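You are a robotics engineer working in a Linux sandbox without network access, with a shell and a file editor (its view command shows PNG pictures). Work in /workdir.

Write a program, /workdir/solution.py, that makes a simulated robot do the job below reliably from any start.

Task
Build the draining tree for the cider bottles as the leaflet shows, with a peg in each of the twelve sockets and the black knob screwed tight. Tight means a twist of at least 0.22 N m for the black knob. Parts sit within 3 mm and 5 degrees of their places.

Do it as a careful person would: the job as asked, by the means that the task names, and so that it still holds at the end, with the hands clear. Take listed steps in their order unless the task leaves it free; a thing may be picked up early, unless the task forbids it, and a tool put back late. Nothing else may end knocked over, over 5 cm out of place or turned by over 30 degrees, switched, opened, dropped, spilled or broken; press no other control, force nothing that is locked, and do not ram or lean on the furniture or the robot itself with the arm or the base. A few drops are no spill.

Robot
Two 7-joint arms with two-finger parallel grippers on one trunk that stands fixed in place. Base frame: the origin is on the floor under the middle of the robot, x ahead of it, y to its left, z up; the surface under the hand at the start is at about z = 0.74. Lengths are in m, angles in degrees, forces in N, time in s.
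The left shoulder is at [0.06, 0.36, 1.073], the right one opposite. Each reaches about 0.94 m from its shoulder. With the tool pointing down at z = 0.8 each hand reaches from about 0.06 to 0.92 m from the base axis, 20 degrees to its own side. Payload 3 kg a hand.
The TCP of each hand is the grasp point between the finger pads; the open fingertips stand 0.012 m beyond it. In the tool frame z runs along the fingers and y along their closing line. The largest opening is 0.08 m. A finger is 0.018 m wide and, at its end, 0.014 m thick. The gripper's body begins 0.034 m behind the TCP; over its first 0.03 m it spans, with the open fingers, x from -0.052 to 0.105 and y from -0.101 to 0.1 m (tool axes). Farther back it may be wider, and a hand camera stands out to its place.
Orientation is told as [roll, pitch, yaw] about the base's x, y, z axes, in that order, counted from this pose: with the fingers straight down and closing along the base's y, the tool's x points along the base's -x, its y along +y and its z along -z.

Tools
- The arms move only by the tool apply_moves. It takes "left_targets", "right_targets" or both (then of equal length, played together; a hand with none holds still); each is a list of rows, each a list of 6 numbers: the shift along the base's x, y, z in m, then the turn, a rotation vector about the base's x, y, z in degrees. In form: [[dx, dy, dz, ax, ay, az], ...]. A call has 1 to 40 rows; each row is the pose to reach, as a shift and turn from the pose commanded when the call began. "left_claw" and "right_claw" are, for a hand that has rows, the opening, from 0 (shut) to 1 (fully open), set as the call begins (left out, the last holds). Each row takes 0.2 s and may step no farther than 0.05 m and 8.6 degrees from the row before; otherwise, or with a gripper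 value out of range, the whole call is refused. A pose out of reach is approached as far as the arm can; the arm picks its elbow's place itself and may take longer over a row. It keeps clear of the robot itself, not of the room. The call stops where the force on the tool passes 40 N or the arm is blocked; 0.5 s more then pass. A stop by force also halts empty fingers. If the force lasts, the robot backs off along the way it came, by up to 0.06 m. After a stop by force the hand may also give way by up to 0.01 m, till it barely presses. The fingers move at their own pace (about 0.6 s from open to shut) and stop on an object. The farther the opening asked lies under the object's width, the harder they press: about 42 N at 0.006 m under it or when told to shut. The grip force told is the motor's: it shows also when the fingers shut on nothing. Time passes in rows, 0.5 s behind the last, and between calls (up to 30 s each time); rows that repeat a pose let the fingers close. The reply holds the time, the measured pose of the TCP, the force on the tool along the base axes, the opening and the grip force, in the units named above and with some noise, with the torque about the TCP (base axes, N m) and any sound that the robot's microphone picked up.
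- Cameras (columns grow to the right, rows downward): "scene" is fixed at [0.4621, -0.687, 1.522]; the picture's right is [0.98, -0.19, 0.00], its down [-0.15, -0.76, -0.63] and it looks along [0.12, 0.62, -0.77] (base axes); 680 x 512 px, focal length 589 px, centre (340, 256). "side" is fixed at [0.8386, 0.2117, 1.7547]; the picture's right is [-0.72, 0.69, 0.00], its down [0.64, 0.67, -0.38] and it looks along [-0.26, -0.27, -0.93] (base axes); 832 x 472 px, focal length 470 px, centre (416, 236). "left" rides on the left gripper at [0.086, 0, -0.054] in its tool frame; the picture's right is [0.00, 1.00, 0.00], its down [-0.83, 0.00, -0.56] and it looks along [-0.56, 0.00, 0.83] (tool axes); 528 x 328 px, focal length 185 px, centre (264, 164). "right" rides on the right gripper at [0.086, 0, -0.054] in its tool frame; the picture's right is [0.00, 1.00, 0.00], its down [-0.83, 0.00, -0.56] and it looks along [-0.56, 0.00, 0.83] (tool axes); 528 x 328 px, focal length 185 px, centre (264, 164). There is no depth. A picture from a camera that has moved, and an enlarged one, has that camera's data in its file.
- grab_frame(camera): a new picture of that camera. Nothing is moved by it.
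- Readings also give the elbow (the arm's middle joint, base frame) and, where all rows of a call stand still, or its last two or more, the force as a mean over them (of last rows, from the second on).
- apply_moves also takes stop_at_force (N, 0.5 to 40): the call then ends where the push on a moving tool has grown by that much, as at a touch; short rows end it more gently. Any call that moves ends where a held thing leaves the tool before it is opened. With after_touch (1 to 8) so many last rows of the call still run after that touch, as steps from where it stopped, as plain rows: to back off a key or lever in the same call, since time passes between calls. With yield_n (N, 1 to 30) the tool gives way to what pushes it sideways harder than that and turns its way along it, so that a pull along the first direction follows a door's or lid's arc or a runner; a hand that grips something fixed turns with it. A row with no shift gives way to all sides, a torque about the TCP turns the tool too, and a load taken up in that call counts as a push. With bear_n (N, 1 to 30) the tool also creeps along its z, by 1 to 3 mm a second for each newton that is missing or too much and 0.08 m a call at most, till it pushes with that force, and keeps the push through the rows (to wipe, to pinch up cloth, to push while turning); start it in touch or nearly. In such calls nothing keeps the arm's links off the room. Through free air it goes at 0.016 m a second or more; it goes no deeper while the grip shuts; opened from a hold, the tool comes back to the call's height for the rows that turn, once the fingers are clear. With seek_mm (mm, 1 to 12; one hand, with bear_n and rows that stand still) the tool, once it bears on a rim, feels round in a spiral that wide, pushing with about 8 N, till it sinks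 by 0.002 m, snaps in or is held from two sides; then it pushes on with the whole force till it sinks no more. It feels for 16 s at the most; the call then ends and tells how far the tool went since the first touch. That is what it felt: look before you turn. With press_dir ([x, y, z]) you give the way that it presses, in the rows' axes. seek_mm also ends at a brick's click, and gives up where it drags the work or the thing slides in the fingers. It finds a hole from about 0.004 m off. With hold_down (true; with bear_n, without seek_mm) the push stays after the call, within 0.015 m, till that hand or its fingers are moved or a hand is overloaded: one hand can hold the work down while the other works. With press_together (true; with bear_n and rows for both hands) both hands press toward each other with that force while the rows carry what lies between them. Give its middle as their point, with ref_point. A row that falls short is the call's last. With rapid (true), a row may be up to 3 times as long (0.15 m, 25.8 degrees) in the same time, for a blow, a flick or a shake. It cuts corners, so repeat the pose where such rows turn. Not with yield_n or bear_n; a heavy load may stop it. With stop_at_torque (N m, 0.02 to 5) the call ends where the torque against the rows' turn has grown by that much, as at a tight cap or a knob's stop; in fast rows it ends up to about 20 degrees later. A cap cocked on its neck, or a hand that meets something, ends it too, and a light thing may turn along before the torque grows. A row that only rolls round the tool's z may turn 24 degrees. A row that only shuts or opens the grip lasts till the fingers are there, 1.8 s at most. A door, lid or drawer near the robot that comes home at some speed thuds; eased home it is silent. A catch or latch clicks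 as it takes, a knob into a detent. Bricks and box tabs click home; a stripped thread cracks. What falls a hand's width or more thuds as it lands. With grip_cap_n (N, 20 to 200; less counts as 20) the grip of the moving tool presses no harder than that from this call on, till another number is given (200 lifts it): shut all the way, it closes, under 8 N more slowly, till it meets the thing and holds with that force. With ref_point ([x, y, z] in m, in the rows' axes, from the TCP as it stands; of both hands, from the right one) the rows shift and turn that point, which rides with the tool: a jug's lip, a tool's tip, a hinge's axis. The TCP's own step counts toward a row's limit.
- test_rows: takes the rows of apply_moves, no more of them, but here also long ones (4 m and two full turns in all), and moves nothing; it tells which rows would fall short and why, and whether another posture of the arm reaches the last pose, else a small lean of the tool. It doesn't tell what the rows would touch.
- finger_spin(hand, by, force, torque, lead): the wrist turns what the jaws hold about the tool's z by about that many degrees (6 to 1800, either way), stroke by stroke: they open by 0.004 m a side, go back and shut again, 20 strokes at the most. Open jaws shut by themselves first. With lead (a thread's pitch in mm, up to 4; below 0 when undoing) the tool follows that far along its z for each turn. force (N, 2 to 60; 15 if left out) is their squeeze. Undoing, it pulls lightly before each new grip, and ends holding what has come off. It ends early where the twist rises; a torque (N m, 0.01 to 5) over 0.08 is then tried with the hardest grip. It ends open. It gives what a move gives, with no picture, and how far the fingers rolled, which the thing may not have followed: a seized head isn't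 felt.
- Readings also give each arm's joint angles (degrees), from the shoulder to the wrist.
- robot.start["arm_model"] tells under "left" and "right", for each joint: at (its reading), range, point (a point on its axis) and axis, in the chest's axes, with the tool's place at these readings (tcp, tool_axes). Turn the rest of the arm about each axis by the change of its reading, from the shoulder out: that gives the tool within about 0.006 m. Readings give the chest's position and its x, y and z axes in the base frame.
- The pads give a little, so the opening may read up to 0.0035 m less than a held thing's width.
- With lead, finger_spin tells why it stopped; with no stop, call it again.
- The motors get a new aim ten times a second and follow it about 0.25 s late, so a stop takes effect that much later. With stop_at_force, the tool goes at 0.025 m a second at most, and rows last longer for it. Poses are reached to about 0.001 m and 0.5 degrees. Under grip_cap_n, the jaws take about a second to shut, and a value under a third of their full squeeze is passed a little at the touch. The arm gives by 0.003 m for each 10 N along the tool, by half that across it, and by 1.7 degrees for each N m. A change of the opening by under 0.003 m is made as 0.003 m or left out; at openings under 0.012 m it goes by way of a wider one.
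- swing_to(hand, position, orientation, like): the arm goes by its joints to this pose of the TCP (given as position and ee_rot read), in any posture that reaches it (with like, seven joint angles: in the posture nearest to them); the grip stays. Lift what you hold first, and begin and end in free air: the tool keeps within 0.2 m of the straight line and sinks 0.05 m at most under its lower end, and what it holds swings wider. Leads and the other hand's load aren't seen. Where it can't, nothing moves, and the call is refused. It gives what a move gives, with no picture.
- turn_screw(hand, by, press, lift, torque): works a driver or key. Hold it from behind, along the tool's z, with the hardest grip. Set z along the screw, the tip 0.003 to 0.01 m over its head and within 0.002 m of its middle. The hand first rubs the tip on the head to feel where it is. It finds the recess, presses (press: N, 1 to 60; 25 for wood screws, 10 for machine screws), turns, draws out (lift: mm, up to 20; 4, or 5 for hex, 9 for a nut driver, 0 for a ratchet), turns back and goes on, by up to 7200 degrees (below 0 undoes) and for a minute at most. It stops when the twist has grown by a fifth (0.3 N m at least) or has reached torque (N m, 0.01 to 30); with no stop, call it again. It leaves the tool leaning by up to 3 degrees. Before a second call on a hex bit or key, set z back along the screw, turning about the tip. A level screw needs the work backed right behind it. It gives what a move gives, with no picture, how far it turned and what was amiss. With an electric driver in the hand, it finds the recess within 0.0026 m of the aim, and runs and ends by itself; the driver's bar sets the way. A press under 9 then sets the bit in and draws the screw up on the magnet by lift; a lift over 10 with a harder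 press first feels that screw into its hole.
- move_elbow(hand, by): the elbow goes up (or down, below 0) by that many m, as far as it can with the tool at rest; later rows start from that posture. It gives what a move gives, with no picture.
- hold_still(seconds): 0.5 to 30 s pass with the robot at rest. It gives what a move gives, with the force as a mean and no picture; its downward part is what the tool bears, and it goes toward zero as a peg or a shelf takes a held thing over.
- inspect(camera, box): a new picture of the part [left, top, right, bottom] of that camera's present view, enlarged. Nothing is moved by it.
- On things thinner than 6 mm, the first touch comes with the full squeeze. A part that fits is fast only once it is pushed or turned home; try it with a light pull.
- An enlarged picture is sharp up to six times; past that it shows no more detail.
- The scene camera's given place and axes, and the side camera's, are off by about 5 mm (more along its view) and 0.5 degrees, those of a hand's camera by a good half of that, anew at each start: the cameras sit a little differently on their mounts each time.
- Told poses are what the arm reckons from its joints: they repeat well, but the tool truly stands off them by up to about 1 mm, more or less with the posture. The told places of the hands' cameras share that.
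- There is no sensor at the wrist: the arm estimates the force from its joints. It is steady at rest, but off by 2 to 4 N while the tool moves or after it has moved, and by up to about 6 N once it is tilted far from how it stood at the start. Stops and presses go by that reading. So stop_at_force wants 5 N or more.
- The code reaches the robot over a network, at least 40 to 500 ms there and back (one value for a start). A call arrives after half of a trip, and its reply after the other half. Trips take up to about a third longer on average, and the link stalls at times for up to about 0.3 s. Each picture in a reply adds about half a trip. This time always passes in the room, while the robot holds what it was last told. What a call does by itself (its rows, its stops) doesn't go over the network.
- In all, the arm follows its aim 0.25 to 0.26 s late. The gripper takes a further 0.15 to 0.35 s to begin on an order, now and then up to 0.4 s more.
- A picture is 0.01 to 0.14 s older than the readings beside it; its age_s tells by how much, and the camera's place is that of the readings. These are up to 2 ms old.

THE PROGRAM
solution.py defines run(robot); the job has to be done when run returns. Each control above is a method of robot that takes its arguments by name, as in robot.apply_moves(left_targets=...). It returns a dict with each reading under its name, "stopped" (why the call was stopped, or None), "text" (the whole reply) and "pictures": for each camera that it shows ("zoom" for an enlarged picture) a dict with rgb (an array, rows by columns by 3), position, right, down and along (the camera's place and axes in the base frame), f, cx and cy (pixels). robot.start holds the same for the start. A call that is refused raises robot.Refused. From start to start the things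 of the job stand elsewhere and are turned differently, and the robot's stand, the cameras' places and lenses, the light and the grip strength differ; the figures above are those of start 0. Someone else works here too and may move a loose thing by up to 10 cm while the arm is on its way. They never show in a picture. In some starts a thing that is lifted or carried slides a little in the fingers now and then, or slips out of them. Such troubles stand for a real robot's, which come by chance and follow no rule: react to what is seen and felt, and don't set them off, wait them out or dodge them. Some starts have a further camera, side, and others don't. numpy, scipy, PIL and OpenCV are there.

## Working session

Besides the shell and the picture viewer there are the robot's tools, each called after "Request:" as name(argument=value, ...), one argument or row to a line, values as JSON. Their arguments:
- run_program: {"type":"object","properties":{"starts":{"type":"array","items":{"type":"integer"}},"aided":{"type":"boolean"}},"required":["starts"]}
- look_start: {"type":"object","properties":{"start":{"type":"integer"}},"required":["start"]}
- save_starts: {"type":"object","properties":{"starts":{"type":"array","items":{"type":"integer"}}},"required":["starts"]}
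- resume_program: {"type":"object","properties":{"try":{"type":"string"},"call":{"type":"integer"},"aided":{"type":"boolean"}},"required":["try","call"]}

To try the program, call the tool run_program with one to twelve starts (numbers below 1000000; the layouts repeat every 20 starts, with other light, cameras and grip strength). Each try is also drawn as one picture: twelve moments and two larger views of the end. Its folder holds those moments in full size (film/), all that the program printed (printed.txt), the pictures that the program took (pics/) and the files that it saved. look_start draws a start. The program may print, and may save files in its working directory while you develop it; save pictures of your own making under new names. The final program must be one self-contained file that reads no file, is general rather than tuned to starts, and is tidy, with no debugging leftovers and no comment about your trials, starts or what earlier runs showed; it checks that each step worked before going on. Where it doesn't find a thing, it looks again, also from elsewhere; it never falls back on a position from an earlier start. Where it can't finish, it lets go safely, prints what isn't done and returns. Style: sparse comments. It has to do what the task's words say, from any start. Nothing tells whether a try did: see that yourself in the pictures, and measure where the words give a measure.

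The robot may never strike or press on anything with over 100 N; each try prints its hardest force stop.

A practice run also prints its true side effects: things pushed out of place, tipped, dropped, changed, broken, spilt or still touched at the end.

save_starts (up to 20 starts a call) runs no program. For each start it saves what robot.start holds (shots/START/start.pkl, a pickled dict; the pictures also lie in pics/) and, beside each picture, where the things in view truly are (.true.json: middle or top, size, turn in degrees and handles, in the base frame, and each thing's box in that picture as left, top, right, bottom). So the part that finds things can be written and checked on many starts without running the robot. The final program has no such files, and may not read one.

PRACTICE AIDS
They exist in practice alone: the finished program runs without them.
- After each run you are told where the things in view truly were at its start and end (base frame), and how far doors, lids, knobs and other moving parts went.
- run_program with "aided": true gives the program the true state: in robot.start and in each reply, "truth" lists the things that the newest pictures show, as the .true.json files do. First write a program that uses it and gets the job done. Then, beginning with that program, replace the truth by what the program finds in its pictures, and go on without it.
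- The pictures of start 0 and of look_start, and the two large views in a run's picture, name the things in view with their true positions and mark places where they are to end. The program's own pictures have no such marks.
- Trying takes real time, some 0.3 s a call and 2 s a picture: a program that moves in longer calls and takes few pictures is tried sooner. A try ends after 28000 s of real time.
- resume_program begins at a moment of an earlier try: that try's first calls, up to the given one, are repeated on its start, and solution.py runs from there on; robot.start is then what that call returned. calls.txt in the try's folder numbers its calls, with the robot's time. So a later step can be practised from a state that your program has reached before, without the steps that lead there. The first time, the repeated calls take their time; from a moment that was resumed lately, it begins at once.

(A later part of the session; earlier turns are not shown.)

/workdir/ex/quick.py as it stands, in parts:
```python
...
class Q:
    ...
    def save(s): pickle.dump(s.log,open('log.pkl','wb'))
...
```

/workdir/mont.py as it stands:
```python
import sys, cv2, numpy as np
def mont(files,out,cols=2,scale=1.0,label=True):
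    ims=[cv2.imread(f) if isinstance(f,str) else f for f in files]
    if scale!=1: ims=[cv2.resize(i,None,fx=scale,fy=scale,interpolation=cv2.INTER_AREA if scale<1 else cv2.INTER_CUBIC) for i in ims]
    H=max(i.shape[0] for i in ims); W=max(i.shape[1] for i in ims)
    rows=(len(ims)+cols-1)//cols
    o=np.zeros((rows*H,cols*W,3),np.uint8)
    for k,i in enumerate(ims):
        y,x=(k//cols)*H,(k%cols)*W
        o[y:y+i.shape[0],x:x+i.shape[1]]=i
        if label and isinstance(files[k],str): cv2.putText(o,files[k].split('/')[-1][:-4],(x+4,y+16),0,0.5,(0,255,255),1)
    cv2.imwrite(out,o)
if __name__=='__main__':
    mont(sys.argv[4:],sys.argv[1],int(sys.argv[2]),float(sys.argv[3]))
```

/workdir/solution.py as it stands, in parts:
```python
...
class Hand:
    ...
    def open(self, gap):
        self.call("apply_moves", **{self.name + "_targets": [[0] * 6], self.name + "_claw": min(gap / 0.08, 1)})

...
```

Request:
run_program(
  starts=[102,103,104,105,106,107,108,109,110,111,112,113],
)

```text
start 102: the program ran to its end; ended at 852 s after 382 calls; force stops 0; side effects: none; picture: runs/044_start102/film.png
truly, at the start (base frame, m): enamel drip dish middle [0.685, -0.008, 0.856], turned 98.0 degrees; six-socket hub middle [0.828, 0.21, 0.773], turned -9.0 degrees; tree peg middle [0.629, 0.326, 0.799], turned -64.0 degrees; tree peg middle [0.65, 0.283, 0.799], turned -64.0 degrees; tree peg middle [0.671, 0.24, 0.799], turned -64.0 degrees; tree peg middle [0.672, 0.347, 0.799], turned -64.0 degrees; tree peg middle [0.693, 0.304, 0.799], turned -64.0 degrees; tree peg middle [0.714, 0.261, 0.799], turned -64.0 degrees; six-socket hub middle [0.721, -0.198, 0.773], turned 98.0 degrees; tree peg middle [0.497, -0.197, 0.799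], turned -112.0 degrees; tree peg middle [0.479, -0.241, 0.799], turned -112.0 degrees; tree peg middle [0.461, -0.286, 0.799], turned -112.0 degrees; tree peg middle [0.542, -0.215, 0.799], turned -112.0 degrees; tree peg middle [0.523, -0.259, 0.799], turned -112.0 degrees; tree peg middle [0.505, -0.304, 0.799], turned -112.0 degrees; blue spacer middle [0.641, 0.152, 0.762], turned -111.0 degrees
truly, at the end (base frame, m): enamel drip dish middle [0.685, -0.008, 0.856], turned 98.0 degrees; six-socket hub middle [0.685, -0.008, 0.914], turned -62.0 degrees; tree peg middle [0.689, 0.045, 0.824], turned -1.0 degrees; tree peg middle [0.738, -0.009, 0.935], turned -70.0 degrees; tree peg middle [0.66, 0.039, 0.935], turned -24.0 degrees; tree peg middle [0.713, 0.037, 0.935], turned -20.0 degrees; tree peg middle [0.633, -0.006, 0.935], turned -102.0 degrees; tree peg middle [0.657, -0.052, 0.935], turned -122.0 degrees; six-socket hub middle [0.686, -0.007, 0.803], turned 87.0 degrees; tree peg middle [0.733, 0.016, 0.824], turned -133.0 degrees; tree peg middle [0.639, -0.031, 0.824], turned -133.0 degrees; tree peg middle [0.71, -0.054, 0.935], turned -114.0 degrees; tree peg middle [0.642, 0.021, 0.824], turned -29.0 degrees; tree peg middle [0.683, -0.06, 0.824], turned -135.0 degrees; tree peg middle [0.73, -0.036, 0.824], turned -174.0 degrees; blue spacer middle [0.686, -0.008, 0.858], turned -111.0 degrees
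the hub has slipped out of the fingers; trying again

start 103: the program ran to its end; ended at 778 s after 348 calls; force stops 0; side effects: none; picture: runs/044_start103/film.png
truly, at the start (base frame, m): enamel drip dish middle [0.562, 0.131, 0.856], turned -10.0 degrees; six-socket hub middle [0.542, 0.391, 0.773], turned 77.0 degrees; tree peg middle [0.304, 0.397, 0.799], turned -75.0 degrees; tree peg middle [0.316, 0.351, 0.799], turned -75.0 degrees; tree peg middle [0.329, 0.304, 0.799], turned -75.0 degrees; tree peg middle [0.351, 0.409, 0.799], turned -75.0 degrees; tree peg middle [0.363, 0.363, 0.799], turned -75.0 degrees; tree peg middle [0.375, 0.317, 0.799], turned -75.0 degrees; six-socket hub middle [0.543, -0.308, 0.773], turned -115.0 degrees; tree peg middle [0.406, -0.045, 0.799], turned -125.0 degrees; tree peg middle [0.378, -0.084, 0.799], turned -125.0 degrees; tree peg middle [0.35, -0.123, 0.799], turned -125.0 degrees; tree peg middle [0.445, -0.072, 0.799], turned -125.0 degrees; tree peg middle [0.417, -0.111, 0.799], turned -125.0 degrees; tree peg middle [0.389, -0.151, 0.799], turned -125.0 degrees; blue spacer middle [0.694, 0.308, 0.762], turned 50.0 degrees
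truly, at the end (base frame, m): enamel drip dish middle [0.562, 0.131, 0.856], turned -10.0 degrees; six-socket hub middle [0.563, 0.131, 0.803], turned 29.0 degrees; tree peg middle [0.511, 0.132, 0.935], turned 0.0 degrees; tree peg middle [0.538, 0.177, 0.935], turned -128.0 degrees; tree peg middle [0.588, 0.085, 0.935], turned -102.0 degrees; tree peg middle [0.536, 0.086, 0.935], turned -72.0 degrees; tree peg middle [0.59, 0.176, 0.935], turned -5.0 degrees; tree peg middle [0.518, 0.158, 0.824], turned -74.0 degrees; six-socket hub middle [0.563, 0.131, 0.914], turned -121.0 degrees; tree peg middle [0.564, 0.183, 0.824], turned -25.0 degrees; tree peg middle [0.517, 0.106, 0.824], turned 142.0 degrees; tree peg middle [0.615, 0.13, 0.935], turned -66.0 degrees; tree peg middle [0.608, 0.103, 0.824], turned -122.0 degrees; tree peg middle [0.562, 0.078, 0.824], turned -140.0 degrees; tree peg middle [0.609, 0.156, 0.824], turned -85.0 degrees; blue spacer middle [0.563, 0.13, 0.858], turned 31.0 degrees

start 104: the program ran to its end; ended at 772 s after 352 calls; force stops 0; side effects: none; picture: runs/044_start104/film.png
truly, at the start (base frame, m): enamel drip dish middle [0.591, 0.009, 0.856], turned 117.0 degrees; six-socket hub middle [0.715, 0.313, 0.773], turned 34.0 degrees; tree peg middle [0.541, 0.356, 0.799], turned -119.0 degrees; tree peg middle [0.518, 0.314, 0.799], turned -119.0 degrees; tree peg middle [0.495, 0.272, 0.799], turned -119.0 degrees; tree peg middle [0.583, 0.333, 0.799], turned -119.0 degrees; tree peg middle [0.56, 0.291, 0.799], turned -119.0 degrees; tree peg middle [0.537, 0.249, 0.799], turned -119.0 degrees; six-socket hub middle [0.65, -0.351, 0.773], turned 133.0 degrees; tree peg middle [0.497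, -0.219, 0.799], turned -103.0 degrees; tree peg middle [0.486, -0.266, 0.799], turned -103.0 degrees; tree peg middle [0.475, -0.313, 0.799], turned -103.0 degrees; tree peg middle [0.544, -0.23, 0.799], turned -103.0 degrees; tree peg middle [0.533, -0.277, 0.799], turned -103.0 degrees; tree peg middle [0.522, -0.323, 0.799], turned -103.0 degrees; blue spacer middle [0.346, 0.2, 0.762], turned 34.0 degrees
truly, at the end (base frame, m): enamel drip dish middle [0.591, 0.009, 0.856], turned 117.0 degrees; six-socket hub middle [0.592, 0.009, 0.803], turned 32.0 degrees; tree peg middle [0.615, 0.055, 0.935], turned -76.0 degrees; tree peg middle [0.636, 0.037, 0.824], turned -106.0 degrees; tree peg middle [0.538, 0.008, 0.935], turned 162.0 degrees; tree peg middle [0.643, 0.01, 0.935], turned -62.0 degrees; tree peg middle [0.547, -0.019, 0.824], turned -160.0 degrees; tree peg middle [0.546, 0.034, 0.824], turned 44.0 degrees; six-socket hub middle [0.591, 0.009, 0.914], turned -178.0 degrees; tree peg middle [0.566, -0.037, 0.935], turned -136.0 degrees; tree peg middle [0.563, 0.054, 0.935], turned -93.0 degrees; tree peg middle [0.618, -0.036, 0.935], turned -124.0 degrees; tree peg middle [0.594, -0.044, 0.824], turned -137.0 degrees; tree peg middle [0.59, 0.061, 0.824], turned 1.0 degrees; tree peg middle [0.638, -0.017, 0.824], turned -136.0 degrees; blue spacer middle [0.592, 0.009, 0.858], turned -13.0 degrees

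start 105: the program ran to its end; ended at 825 s after 344 calls; force stops 0; side effects: none; picture: runs/044_start105/film.png
truly, at the start (base frame, m): enamel drip dish middle [0.456, 0.111, 0.856], turned -150.0 degrees; six-socket hub middle [0.706, 0.115, 0.773], turned -120.0 degrees; tree peg middle [0.452, 0.424, 0.799], turned -97.0 degrees; tree peg middle [0.446, 0.376, 0.799], turned -97.0 degrees; tree peg middle [0.44, 0.328, 0.799], turned -97.0 degrees; tree peg middle [0.499, 0.418, 0.799], turned -97.0 degrees; tree peg middle [0.494, 0.37, 0.799], turned -97.0 degrees; tree peg middle [0.488, 0.323, 0.799], turned -97.0 degrees; six-socket hub middle [0.604, -0.128, 0.773], turned 15.0 degrees; tree peg middle [0.415, -0.096, 0.799], turned -103.0 degrees; tree peg middle [0.405, -0.143, 0.799], turned -103.0 degrees; tree peg middle [0.394, -0.189, 0.799], turned -103.0 degrees; tree peg middle [0.462, -0.107, 0.799], turned -103.0 degrees; tree peg middle [0.451, -0.153, 0.799], turned -103.0 degrees; tree peg middle [0.441, -0.2, 0.799], turned -103.0 degrees; blue spacer middle [0.557, 0.305, 0.762], turned -151.0 degrees
truly, at the end (base frame, m): enamel drip dish middle [0.456, 0.111, 0.856], turned -150.0 degrees; six-socket hub middle [0.457, 0.111, 0.803], turned -150.0 degrees; tree peg middle [0.482, 0.157, 0.935], turned -55.0 degrees; tree peg middle [0.431, 0.158, 0.935], turned -128.0 degrees; tree peg middle [0.403, 0.112, 0.935], turned -113.0 degrees; tree peg middle [0.502, 0.085, 0.824], turned -122.0 degrees; tree peg middle [0.457, 0.058, 0.824], turned -139.0 degrees; tree peg middle [0.411, 0.085, 0.824], turned 120.0 degrees; six-socket hub middle [0.456, 0.112, 0.914], turned -1.0 degrees; tree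 peg middle [0.508, 0.111, 0.935], turned -100.0 degrees; tree peg middle [0.481, 0.066, 0.935], turned -143.0 degrees; tree peg middle [0.429, 0.066, 0.935], turned -142.0 degrees; tree peg middle [0.411, 0.137, 0.824], turned 12.0 degrees; tree peg middle [0.457, 0.163, 0.824], turned -70.0 degrees; tree peg middle [0.502, 0.137, 0.824], turned -61.0 degrees; blue spacer middle [0.456, 0.112, 0.858], turned -166.0 degrees

start 106: the program ran to its end; ended at 773 s after 356 calls; force stops 0; side effects: none; picture: runs/044_start106/film.png
truly, at the start (base frame, m): enamel drip dish middle [0.401, 0.078, 0.856], turned -91.0 degrees; six-socket hub middle [0.55, 0.385, 0.773], turned 43.0 degrees; tree peg middle [0.393, 0.433, 0.799], turned -101.0 degrees; tree peg middle [0.384, 0.386, 0.799], turned -101.0 degrees; tree peg middle [0.374, 0.338, 0.799], turned -101.0 degrees; tree peg middle [0.44, 0.423, 0.799], turned -101.0 degrees; tree peg middle [0.431, 0.376, 0.799], turned -101.0 degrees; tree peg middle [0.421, 0.329, 0.799], turned -101.0 degrees; six-socket hub middle [0.608, -0.001, 0.773], turned -71.0 degrees; tree peg middle [0.358, -0.095, 0.799], turned -93.0 degrees; tree peg middle [0.356, -0.143, 0.799], turned -93.0 degrees; tree peg middle [0.353, -0.191, 0.799], turned -93.0 degrees; tree peg middle [0.406, -0.097, 0.799], turned -93.0 degrees; tree peg middle [0.404, -0.145, 0.799], turned -93.0 degrees; tree peg middle [0.401, -0.193, 0.799], turned -93.0 degrees; blue spacer middle [0.374, 0.233, 0.762], turned -134.0 degrees
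truly, at the end (base frame, m): enamel drip dish middle [0.401, 0.078, 0.856], turned -91.0 degrees; six-socket hub middle [0.401, 0.078, 0.803], turned 29.0 degrees; tree peg middle [0.375, 0.032, 0.935], turned 174.0 degrees; tree peg middle [0.349, 0.078, 0.935], turned -10.0 degrees; tree peg middle [0.375, 0.123, 0.935], turned -98.0 degrees; tree peg middle [0.356, 0.052, 0.824], turned 136.0 degrees; tree peg middle [0.427, 0.123, 0.935], turned -56.0 degrees; tree peg middle [0.402, 0.13, 0.824], turned -71.0 degrees; six-socket hub middle [0.401, 0.078, 0.914], turned -60.0 degrees; tree peg middle [0.356, 0.104, 0.824], turned -168.0 degrees; tree peg middle [0.454, 0.077, 0.935], turned -42.0 degrees; tree peg middle [0.428, 0.032, 0.935], turned -43.0 degrees; tree peg middle [0.447, 0.104, 0.824], turned -40.0 degrees; tree peg middle [0.401, 0.026, 0.824], turned -96.0 degrees; tree peg middle [0.447, 0.051, 0.824], turned -21.0 degrees; blue spacer middle [0.4, 0.078, 0.858], turned -179.0 degrees

start 107: the program ran to its end; ended at 892 s after 375 calls; force stops 0; side effects: none; picture: runs/044_start107/film.png
truly, at the start (base frame, m): enamel drip dish middle [0.536, -0.038, 0.856], turned -68.0 degrees; six-socket hub middle [0.328, 0.173, 0.773], turned 84.0 degrees; tree peg middle [0.41, 0.255, 0.799], turned -90.0 degrees; tree peg middle [0.411, 0.207, 0.799], turned -90.0 degrees; tree peg middle [0.411, 0.159, 0.799], turned -90.0 degrees; tree peg middle [0.458, 0.255, 0.799], turned -90.0 degrees; tree peg middle [0.459, 0.207, 0.799], turned -90.0 degrees; tree peg middle [0.459, 0.159, 0.799], turned -90.0 degrees; six-socket hub middle [0.559, -0.302, 0.773], turned 51.0 degrees; tree peg middle [0.391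, -0.227, 0.799], turned -84.0 degrees; tree peg middle [0.396, -0.275, 0.799], turned -84.0 degrees; tree peg middle [0.402, -0.322, 0.799], turned -84.0 degrees; tree peg middle [0.439, -0.222, 0.799], turned -84.0 degrees; tree peg middle [0.444, -0.269, 0.799], turned -84.0 degrees; tree peg middle [0.449, -0.317, 0.799], turned -84.0 degrees; blue spacer middle [0.647, 0.153, 0.762], turned 173.0 degrees
truly, at the end (base frame, m): enamel drip dish middle [0.536, -0.038, 0.856], turned -68.0 degrees; six-socket hub middle [0.535, -0.038, 0.914], turned 58.0 degrees; tree peg middle [0.492, -0.01, 0.824], turned -32.0 degrees; tree peg middle [0.508, -0.082, 0.935], turned -116.0 degrees; tree peg middle [0.511, 0.008, 0.935], turned -95.0 degrees; tree peg middle [0.582, -0.012, 0.824], turned -45.0 degrees; tree peg middle [0.535, -0.09, 0.824], turned 125.0 degrees; tree peg middle [0.538, 0.015, 0.824], turned -72.0 degrees; six-socket hub middle [0.537, -0.038, 0.803], turned 28.0 degrees; tree peg middle [0.588, -0.039, 0.935], turned -19.0 degrees; tree peg middle [0.56, -0.084, 0.935], turned -61.0 degrees; tree peg middle [0.483, -0.036, 0.935], turned -68.0 degrees; tree peg middle [0.581, -0.065, 0.824], turned -138.0 degrees; tree peg middle [0.49, -0.062, 0.824], turned 16.0 degrees; tree peg middle [0.563, 0.007, 0.935], turned 7.0 degrees; blue spacer middle [0.536, -0.038, 0.858], turned 158.0 degrees

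start 108: the program ran to its end; ended at 775 s after 359 calls; force stops 0; side effects: none; picture: runs/044_start108/film.png
truly, at the start (base frame, m): enamel drip dish middle [0.54, 0.088, 0.856], turned -96.0 degrees; six-socket hub middle [0.735, 0.121, 0.773], turned -39.0 degrees; tree peg middle [0.42, 0.402, 0.799], turned -57.0 degrees; tree peg middle [0.447, 0.362, 0.799], turned -57.0 degrees; tree peg middle [0.473, 0.322, 0.799], turned -57.0 degrees; tree peg middle [0.46, 0.429, 0.799], turned -57.0 degrees; tree peg middle [0.487, 0.389, 0.799], turned -57.0 degrees; tree peg middle [0.513, 0.349, 0.799], turned -57.0 degrees; six-socket hub middle [0.662, -0.161, 0.773], turned 65.0 degrees; tree peg middle [0.466, -0.114, 0.799], turned -58.0 degrees; tree peg middle [0.492, -0.155, 0.799], turned -58.0 degrees; tree peg middle [0.517, -0.196, 0.799], turned -58.0 degrees; tree peg middle [0.507, -0.089, 0.799], turned -58.0 degrees; tree peg middle [0.533, -0.13, 0.799], turned -58.0 degrees; tree peg middle [0.558, -0.17, 0.799], turned -58.0 degrees; blue spacer middle [0.591, 0.297, 0.762], turned 45.0 degrees
truly, at the end (base frame, m): enamel drip dish middle [0.54, 0.088, 0.856], turned -96.0 degrees; six-socket hub middle [0.541, 0.088, 0.803], turned -90.0 degrees; tree peg middle [0.488, 0.088, 0.935], turned -108.0 degrees; tree peg middle [0.514, 0.042, 0.935], turned -85.0 degrees; tree peg middle [0.592, 0.087, 0.935], turned -52.0 degrees; tree peg middle [0.566, 0.042, 0.935], turned -164.0 degrees; tree peg middle [0.495, 0.062, 0.824], turned -148.0 degrees; tree peg middle [0.586, 0.061, 0.824], turned -10.0 degrees; six-socket hub middle [0.54, 0.087, 0.914], turned 120.0 degrees; tree peg middle [0.566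, 0.133, 0.935], turned 26.0 degrees; tree peg middle [0.495, 0.114, 0.824], turned -18.0 degrees; tree peg middle [0.541, 0.14, 0.824], turned 23.0 degrees; tree peg middle [0.514, 0.133, 0.935], turned 65.0 degrees; tree peg middle [0.54, 0.035, 0.824], turned -42.0 degrees; tree peg middle [0.586, 0.113, 0.824], turned -9.0 degrees; blue spacer middle [0.54, 0.088, 0.858], turned 29.0 degrees

start 109: the program ran to its end; ended at 900 s after 349 calls; force stops 0; side effects: none; picture: runs/044_start109/film.png
truly, at the start (base frame, m): enamel drip dish middle [0.469, 0.108, 0.856], turned -3.0 degrees; six-socket hub middle [0.718, 0.279, 0.773], turned 106.0 degrees; tree peg middle [0.448, 0.369, 0.799], turned -62.0 degrees; tree peg middle [0.47, 0.327, 0.799], turned -62.0 degrees; tree peg middle [0.493, 0.285, 0.799], turned -62.0 degrees; tree peg middle [0.49, 0.392, 0.799], turned -62.0 degrees; tree peg middle [0.513, 0.349, 0.799], turned -62.0 degrees; tree peg middle [0.535, 0.307, 0.799], turned -62.0 degrees; six-socket hub middle [0.703, 0.132, 0.773], turned -69.0 degrees; tree peg middle [0.435, -0.076, 0.799], turned -72.0 degrees; tree peg middle [0.45, -0.122, 0.799], turned -72.0 degrees; tree peg middle [0.465, -0.167, 0.799], turned -72.0 degrees; tree peg middle [0.48, -0.061, 0.799], turned -72.0 degrees; tree peg middle [0.495, -0.107, 0.799], turned -72.0 degrees; tree peg middle [0.511, -0.152, 0.799], turned -72.0 degrees; blue spacer middle [0.555, 0.495, 0.762], turned 1.0 degrees
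truly, at the end (base frame, m): enamel drip dish middle [0.469, 0.108, 0.856], turned -3.0 degrees; six-socket hub middle [0.47, 0.108, 0.803], turned 92.0 degrees; tree peg middle [0.416, 0.106, 0.935], turned 23.0 degrees; tree peg middle [0.444, 0.061, 0.935], turned -169.0 degrees; tree peg middle [0.425, 0.08, 0.824], turned -34.0 degrees; tree peg middle [0.514, 0.136, 0.824], turned -58.0 degrees; tree peg middle [0.472, 0.056, 0.824], turned -136.0 degrees; tree peg middle [0.521, 0.11, 0.935], turned -101.0 degrees; six-socket hub middle [0.468, 0.108, 0.914], turned -118.0 degrees; tree peg middle [0.493, 0.154, 0.935], turned -46.0 degrees; tree peg middle [0.44, 0.152, 0.935], turned -76.0 degrees; tree peg middle [0.423, 0.132, 0.824], turned 39.0 degrees; tree peg middle [0.516, 0.084, 0.824], turned -10.0 degrees; tree peg middle [0.497, 0.064, 0.935], turned -24.0 degrees; tree peg middle [0.467, 0.161, 0.824], turned 2.0 degrees; blue spacer middle [0.469, 0.108, 0.858], turned -14.0 degrees

start 110: the program ran to its end; ended at 803 s after 338 calls; force stops 0; side effects: none; picture: runs/044_start110/film.png
truly, at the start (base frame, m): enamel drip dish middle [0.525, 0.085, 0.856], turned -4.0 degrees; six-socket hub middle [0.724, 0.225, 0.773], turned 88.0 degrees; tree peg middle [0.466, 0.393, 0.799], turned -78.0 degrees; tree peg middle [0.476, 0.346, 0.799], turned -78.0 degrees; tree peg middle [0.487, 0.3, 0.799], turned -78.0 degrees; tree peg middle [0.513, 0.403, 0.799], turned -78.0 degrees; tree peg middle [0.523, 0.357, 0.799], turned -78.0 degrees; tree peg middle [0.533, 0.31, 0.799], turned -78.0 degrees; six-socket hub middle [0.722, -0.193, 0.773], turned -15.0 degrees; tree peg middle [0.438, -0.119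, 0.799], turned -90.0 degrees; tree peg middle [0.438, -0.167, 0.799], turned -90.0 degrees; tree peg middle [0.438, -0.215, 0.799], turned -90.0 degrees; tree peg middle [0.486, -0.119, 0.799], turned -90.0 degrees; tree peg middle [0.486, -0.167, 0.799], turned -90.0 degrees; tree peg middle [0.486, -0.215, 0.799], turned -90.0 degrees; blue spacer middle [0.409, 0.383, 0.762], turned -78.0 degrees
truly, at the end (base frame, m): enamel drip dish middle [0.525, 0.085, 0.856], turned -4.0 degrees; six-socket hub middle [0.526, 0.085, 0.803], turned 31.0 degrees; tree peg middle [0.472, 0.085, 0.935], turned 138.0 degrees; tree peg middle [0.577, 0.085, 0.935], turned -106.0 degrees; tree peg middle [0.481, 0.058, 0.824], turned 168.0 degrees; tree peg middle [0.55, 0.131, 0.935], turned -103.0 degrees; tree peg middle [0.525, 0.137, 0.824], turned -22.0 degrees; tree peg middle [0.571, 0.059, 0.824], turned -41.0 degrees; six-socket hub middle [0.525, 0.085, 0.914], turned 61.0 degrees; tree peg middle [0.551, 0.04, 0.935], turned -124.0 degrees; tree peg middle [0.499, 0.039, 0.935], turned -111.0 degrees; tree peg middle [0.498, 0.13, 0.935], turned 29.0 degrees; tree peg middle [0.526, 0.033, 0.824], turned -98.0 degrees; tree peg middle [0.48, 0.11, 0.824], turned 13.0 degrees; tree peg middle [0.571, 0.112, 0.824], turned -41.0 degrees; blue spacer middle [0.525, 0.086, 0.858], turned -111.0 degrees

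start 111: the program ran to its end; ended at 835 s after 359 calls; force stops 0; side effects: none; picture: runs/044_start111/film.png
truly, at the start (base frame, m): enamel drip dish middle [0.75, 0.007, 0.856], turned 97.0 degrees; six-socket hub middle [0.786, 0.245, 0.773], turned 136.0 degrees; tree peg middle [0.511, 0.293, 0.799], turned -101.0 degrees; tree peg middle [0.501, 0.246, 0.799], turned -101.0 degrees; tree peg middle [0.492, 0.199, 0.799], turned -101.0 degrees; tree peg middle [0.558, 0.284, 0.799], turned -101.0 degrees; tree peg middle [0.548, 0.237, 0.799], turned -101.0 degrees; tree peg middle [0.539, 0.19, 0.799], turned -101.0 degrees; six-socket hub middle [0.822, -0.232, 0.773], turned 135.0 degrees; tree peg middle [0.553, -0.173, 0.799], turned -119.0 degrees; tree peg middle [0.53, -0.215, 0.799], turned -119.0 degrees; tree peg middle [0.507, -0.257, 0.799], turned -119.0 degrees; tree peg middle [0.595, -0.196, 0.799], turned -119.0 degrees; tree peg middle [0.572, -0.238, 0.799], turned -119.0 degrees; tree peg middle [0.549, -0.28, 0.799], turned -119.0 degrees; blue spacer middle [0.579, 0.007, 0.762], turned 50.0 degrees
truly, at the end (base frame, m): enamel drip dish middle [0.75, 0.007, 0.856], turned 97.0 degrees; six-socket hub middle [0.75, 0.006, 0.803], turned 153.0 degrees; tree peg middle [0.795, 0.034, 0.824], turned -99.0 degrees; tree peg middle [0.774, 0.054, 0.935], turned -49.0 degrees; tree peg middle [0.779, -0.037, 0.935], turned -151.0 degrees; tree peg middle [0.748, 0.059, 0.824], turned -39.0 degrees; tree peg middle [0.698, 0.005, 0.935], turned -141.0 degrees; tree peg middle [0.704, 0.031, 0.824], turned -70.0 degrees; six-socket hub middle [0.75, 0.007, 0.914], turned 122.0 degrees; tree peg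 middle [0.726, -0.04, 0.935], turned -135.0 degrees; tree peg middle [0.706, -0.022, 0.824], turned -156.0 degrees; tree peg middle [0.797, -0.018, 0.824], turned -119.0 degrees; tree peg middle [0.722, 0.051, 0.935], turned -52.0 degrees; tree peg middle [0.802, 0.009, 0.935], turned -172.0 degrees; tree peg middle [0.752, -0.046, 0.824], turned -154.0 degrees; blue spacer middle [0.749, 0.007, 0.858], turned 49.0 degrees

start 112: the program ran to its end; ended at 742 s after 349 calls; force stops 0; side effects: none; picture: runs/044_start112/film.png
truly, at the start (base frame, m): enamel drip dish middle [0.668, 0.005, 0.856], turned -77.0 degrees; six-socket hub middle [0.766, 0.224, 0.773], turned -7.0 degrees; tree peg middle [0.568, 0.282, 0.799], turned -90.0 degrees; tree peg middle [0.567, 0.234, 0.799], turned -90.0 degrees; tree peg middle [0.567, 0.186, 0.799], turned -90.0 degrees; tree peg middle [0.616, 0.282, 0.799], turned -90.0 degrees; tree peg middle [0.615, 0.234, 0.799], turned -90.0 degrees; tree peg middle [0.615, 0.186, 0.799], turned -90.0 degrees; six-socket hub middle [0.891, -0.267, 0.773], turned 11.0 degrees; tree peg middle [0.606, -0.176, 0.799], turned -81.0 degrees; tree peg middle [0.614, -0.223, 0.799], turned -81.0 degrees; tree peg middle [0.621, -0.271, 0.799], turned -81.0 degrees; tree peg middle [0.653, -0.168, 0.799], turned -81.0 degrees; tree peg middle [0.661, -0.216, 0.799], turned -81.0 degrees; tree peg middle [0.669, -0.263, 0.799], turned -81.0 degrees; blue spacer middle [0.499, 0.229, 0.762], turned -85.0 degrees
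truly, at the end (base frame, m): enamel drip dish middle [0.668, 0.005, 0.856], turned -77.0 degrees; six-socket hub middle [0.668, 0.005, 0.803], turned -31.0 degrees; tree peg middle [0.714, 0.031, 0.824], turned -75.0 degrees; tree peg middle [0.695, 0.05, 0.935], turned -71.0 degrees; tree peg middle [0.622, -0.02, 0.824], turned -131.0 degrees; tree peg middle [0.615, 0.006, 0.935], turned -116.0 degrees; tree peg middle [0.641, -0.04, 0.935], turned 173.0 degrees; tree peg middle [0.623, 0.032, 0.824], turned -97.0 degrees; six-socket hub middle [0.667, 0.005, 0.914], turned 59.0 degrees; tree peg middle [0.668, -0.047, 0.824], turned -85.0 degrees; tree peg middle [0.693, -0.041, 0.935], turned -79.0 degrees; tree peg middle [0.713, -0.022, 0.824], turned -120.0 degrees; tree peg middle [0.669, 0.058, 0.824], turned -48.0 degrees; tree peg middle [0.642, 0.051, 0.935], turned -42.0 degrees; tree peg middle [0.72, 0.004, 0.935], turned -148.0 degrees; blue spacer middle [0.668, 0.005, 0.858], turned -85.0 degrees

start 113: the program ran to its end; ended at 785 s after 344 calls; force stops 0; side effects: none; picture: runs/044_start113/film.png
truly, at the start (base frame, m): enamel drip dish middle [0.49, 0.119, 0.856], turned -84.0 degrees; six-socket hub middle [0.601, 0.361, 0.773], turned -170.0 degrees; tree peg middle [0.416, 0.472, 0.799], turned -59.0 degrees; tree peg middle [0.441, 0.431, 0.799], turned -59.0 degrees; tree peg middle [0.466, 0.39, 0.799], turned -59.0 degrees; tree peg middle [0.458, 0.497, 0.799], turned -59.0 degrees; tree peg middle [0.482, 0.456, 0.799], turned -59.0 degrees; tree peg middle [0.507, 0.414, 0.799], turned -59.0 degrees; six-socket hub middle [0.329, -0.066, 0.773], turned 179.0 degrees; tree peg middle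 [0.433, -0.077, 0.799], turned -99.0 degrees; tree peg middle [0.426, -0.125, 0.799], turned -99.0 degrees; tree peg middle [0.419, -0.172, 0.799], turned -99.0 degrees; tree peg middle [0.481, -0.085, 0.799], turned -99.0 degrees; tree peg middle [0.473, -0.132, 0.799], turned -99.0 degrees; tree peg middle [0.466, -0.18, 0.799], turned -99.0 degrees; blue spacer middle [0.619, 0.453, 0.762], turned -31.0 degrees
truly, at the end (base frame, m): enamel drip dish middle [0.49, 0.119, 0.856], turned -84.0 degrees; six-socket hub middle [0.491, 0.119, 0.803], turned -153.0 degrees; tree peg middle [0.438, 0.121, 0.935], turned -76.0 degrees; tree peg middle [0.462, 0.075, 0.935], turned -104.0 degrees; tree peg middle [0.514, 0.072, 0.935], turned -130.0 degrees; tree peg middle [0.542, 0.117, 0.935], turned -84.0 degrees; tree peg middle [0.488, 0.067, 0.824], turned -110.0 degrees; tree peg middle [0.538, 0.143, 0.824], turned -40.0 degrees; six-socket hub middle [0.49, 0.119, 0.914], turned -123.0 degrees; tree peg middle [0.444, 0.096, 0.824], turned 76.0 degrees; tree peg middle [0.466, 0.165, 0.935], turned -142.0 degrees; tree peg middle [0.519, 0.163, 0.935], turned -7.0 degrees; tree peg middle [0.535, 0.091, 0.824], turned -29.0 degrees; tree peg middle [0.447, 0.148, 0.824], turned 9.0 degrees; tree peg middle [0.493, 0.172, 0.824], turned -27.0 degrees; blue spacer middle [0.49, 0.119, 0.858], turned -91.0 degrees
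```

```bash
cd /workdir && for d in runs/044_*; do echo "== $d: $(cat $d/printed.txt | tr '\n' '|')"; done; ls runs/044_start102 runs/044_start102/film | head -40; python3 mont.py v/end.png 4 0.6 $(for d in runs/044_*; do ls $d/pics/*.png | tail -1; done); grep -n "finger_spin" runs/044_start102/calls.txt | cut -c1-400
```

```text
== runs/044_start102: the hub has slipped out of the fingers; trying again|
== runs/044_start103: 
== runs/044_start104: 
== runs/044_start105: 
== runs/044_start106: 
== runs/044_start107: 
== runs/044_start108: 
== runs/044_start109: 
== runs/044_start110: 
== runs/044_start111: 
== runs/044_start112: 
== runs/044_start113: 
runs/044_start102:
calls.txt
film
film.png
pics
printed.txt
solution.py

runs/044_start102/film:
00_0s.png
01_23s.png
02_51s.png
03_99s.png
04_125s.png
05_163s.png
06_203s.png
07_255s.png
08_321s.png
09_476s.png
10_697s.png
11_852s.png
264:264 555.9 s finger_spin
265:265 621.7 s finger_spin
266:266 659.9 s finger_spin
```

View /workdir/v/end.png

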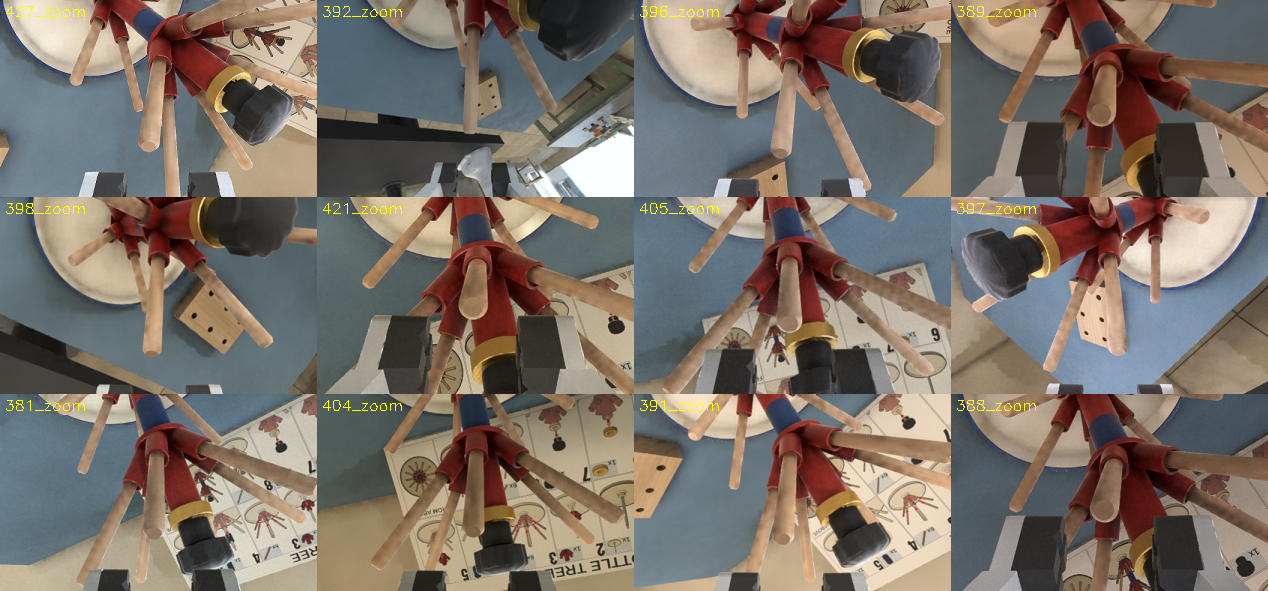

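View /workdir/runs/044_start102/film.png

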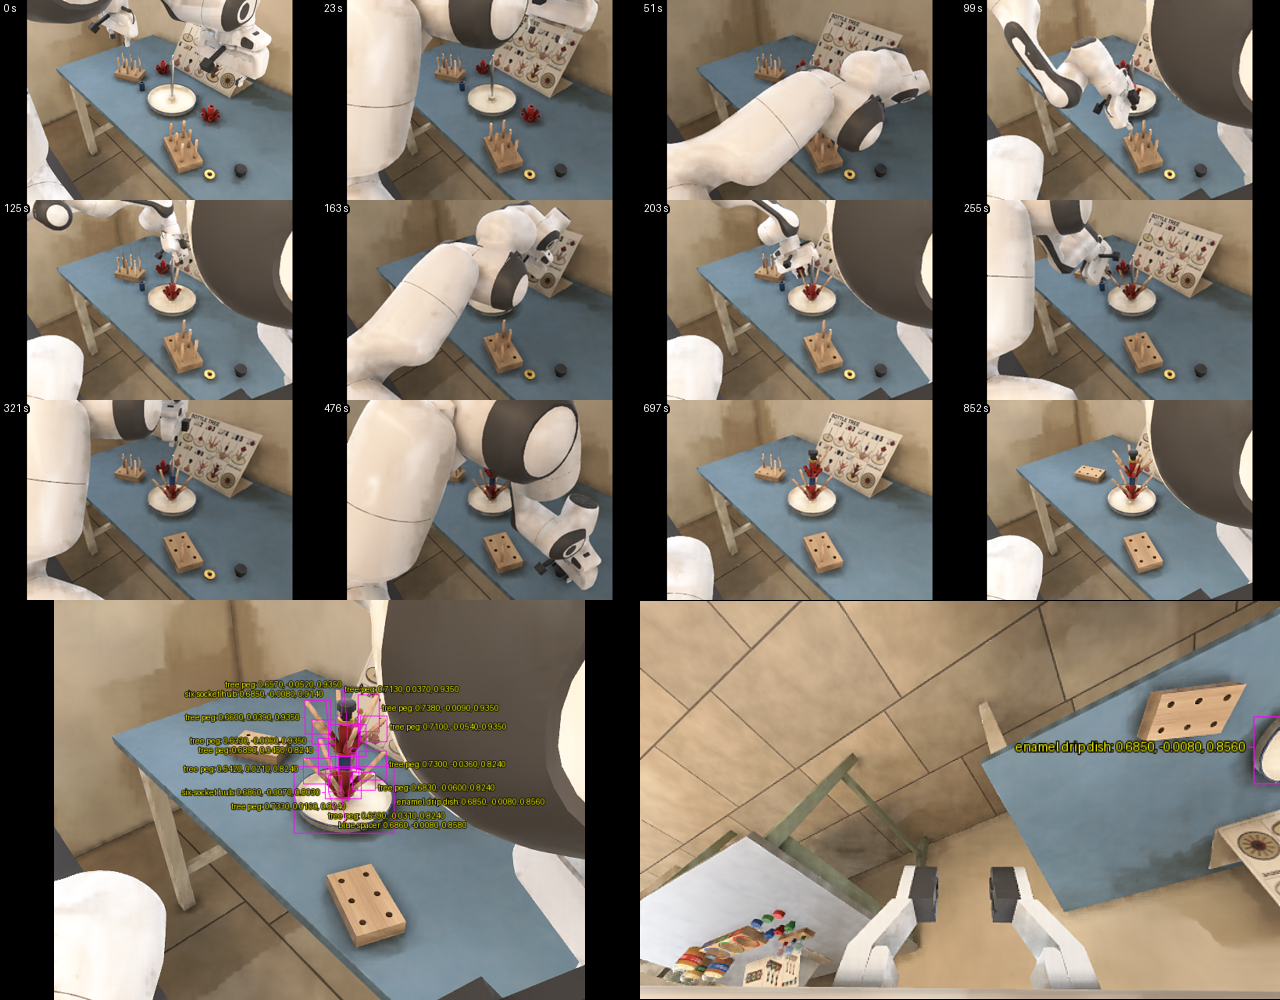

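```bash
cd /workdir && grep -n "finger_spin" -B22 -A32 solution.py | sed -n 1,120p; grep -n "TIGHT\|TORQUE" solution.py; python3 - <<'E'
import glob, json, numpy as np
from PIL import Image, ImageDraw
ims=[]
for d in sorted(glob.glob('runs/044_*')):
    f=sorted(glob.glob(d+'/film/*.png'))[-1]
    im=Image.open(f).convert('RGB'); print(d, im.size)
    im=im.resize((480,int(480*im.size[1]/im.size[0])))
    ImageDraw.Draw(im).text((4,4),d[-3:],fill=(255,255,0))
    ims.append(im)
h=max(i.size[1] for i in ims)
M=Image.new('RGB',(480*4,h*3))
for k,i in enumerate(ims): M.paste(i,(480*(k%4),h*(k//4)))
M.save('v/end2.png')
E
```

```text
1845-        side = unit(np.cross(axis, np.cross(hand.T[:3, 1], axis)))
1846-        sideways, steps = np.array([np.cross(axis, side), side]), CROSS if hand.held.kind == "peg" else RINGS
1847-        centre, deepest, tries = np.zeros(2), np.inf, 0
1848-        while tries < len(steps):
1849-            offset = centre + steps[tries]
1850-            hand.slide(pose(offset @ sideways - overshoot * axis) @ goal, axis, 10)
1851-            left = (hand.T[:3, 3] - goal[:3, 3]) @ axis
1852-            if left < play:
1853-                return left
1854-            if left < deepest - 0.004:
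1855-                centre, deepest, tries = offset, left, 0
1856-            tries += 1
1857-            hand.move(pose(0.003 * axis) @ hand.T)
1858-        raise Trouble(f"the {hand.held.kind} doesn't go in")
1859-
1860-    def tighten(self, hand, seat):
1861-        """Screws the knob down, with the tool on the rod's axis."""
1862-        offset = inv(seat.T) @ hand.T
1863-        if norm(offset[:2, 3]) > 0.0015 or lean_of(offset) < 178:
1864-            hand.release()
1865-            hand.move(pose(seat.T[:3, 3] + (THREAD_START + GRASPS["knob"].height) * UP, tool(yaw_of(hand.T) + 180, 0)))
1866-        for _ in range(6):
1867:            reply = hand.call("finger_spin", hand=hand.name, by=1800, force=15, torque=KNOB_TORQUE, lead=1.25)
1868-            self.tight = "torque" in (reply["stopped"] or "")
1869-            if self.tight:
1870-                return
1871-        raise Trouble("the knob doesn't come tight")
1872-
1873-    def place(self, hand, seats):
1874-        """Puts the held part on one of the seats and makes sure that it is there."""
1875-        part = hand.held
1876-        seat, home, last = self.bring(hand, seats)
1877-        axis, screwed = seat.T[:3, 2], part.kind == "knob" and seat.base is self.scene.dish
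1878-        near = seat.entry + (0.018 if part.kind == "peg" else 0.004)
1879-        try:
1880-            hand.move(pose((near + 0.007) * axis) @ home)
1881-            hand.slide(pose(near * axis) @ home, axis)
1882-            goal = pose((THREAD_START if screwed else last) * axis) @ home
1883-            if self.feed(hand, goal, axis, 0.011 if screwed or last < 0.001 else 0, seat.play) < -0.009 and seat.base:
1884-                raise Trouble(f"the {part.kind} has missed its place")
1885-            part.lost = True
1886-            if screwed:
1887-                hand.held = None
1888-                self.tighten(hand, seat)
1889-            hand.release()
1890-        finally:
1891-            hand.move(pose(home[:3, 3] + (seat.entry + LEAD) * axis, hand.T[:3, :3]))
1892-        if not seat.lean:
1893-            self.eyes.confirm(part, seat if seat.base else Seat(None, level(part.T, TABLE), 0, 0), hand)
1894-
1895-    def set_down(self, hand):
1896-        """Frees the hand, putting what it holds somewhere on the table."""
1897-        for seats in self.scene.stations(hand.held, hand.taken_at):
1898-            try:
1899-                return self.place(hand, seats)
1711:KNOB_TORQUE = 0.45
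1867:            reply = hand.call("finger_spin", hand=hand.name, by=1800, force=15, torque=KNOB_TORQUE, lead=1.25)
runs/044_start102 (640, 400)
runs/044_start103 (640, 400)
runs/044_start104 (640, 400)
runs/044_start105 (640, 400)
runs/044_start106 (640, 400)
runs/044_start107 (640, 400)
runs/044_start108 (640, 400)
runs/044_start109 (640, 400)
runs/044_start110 (640, 400)
runs/044_start111 (640, 400)
runs/044_start112 (640, 400)
runs/044_start113 (640, 400)
```

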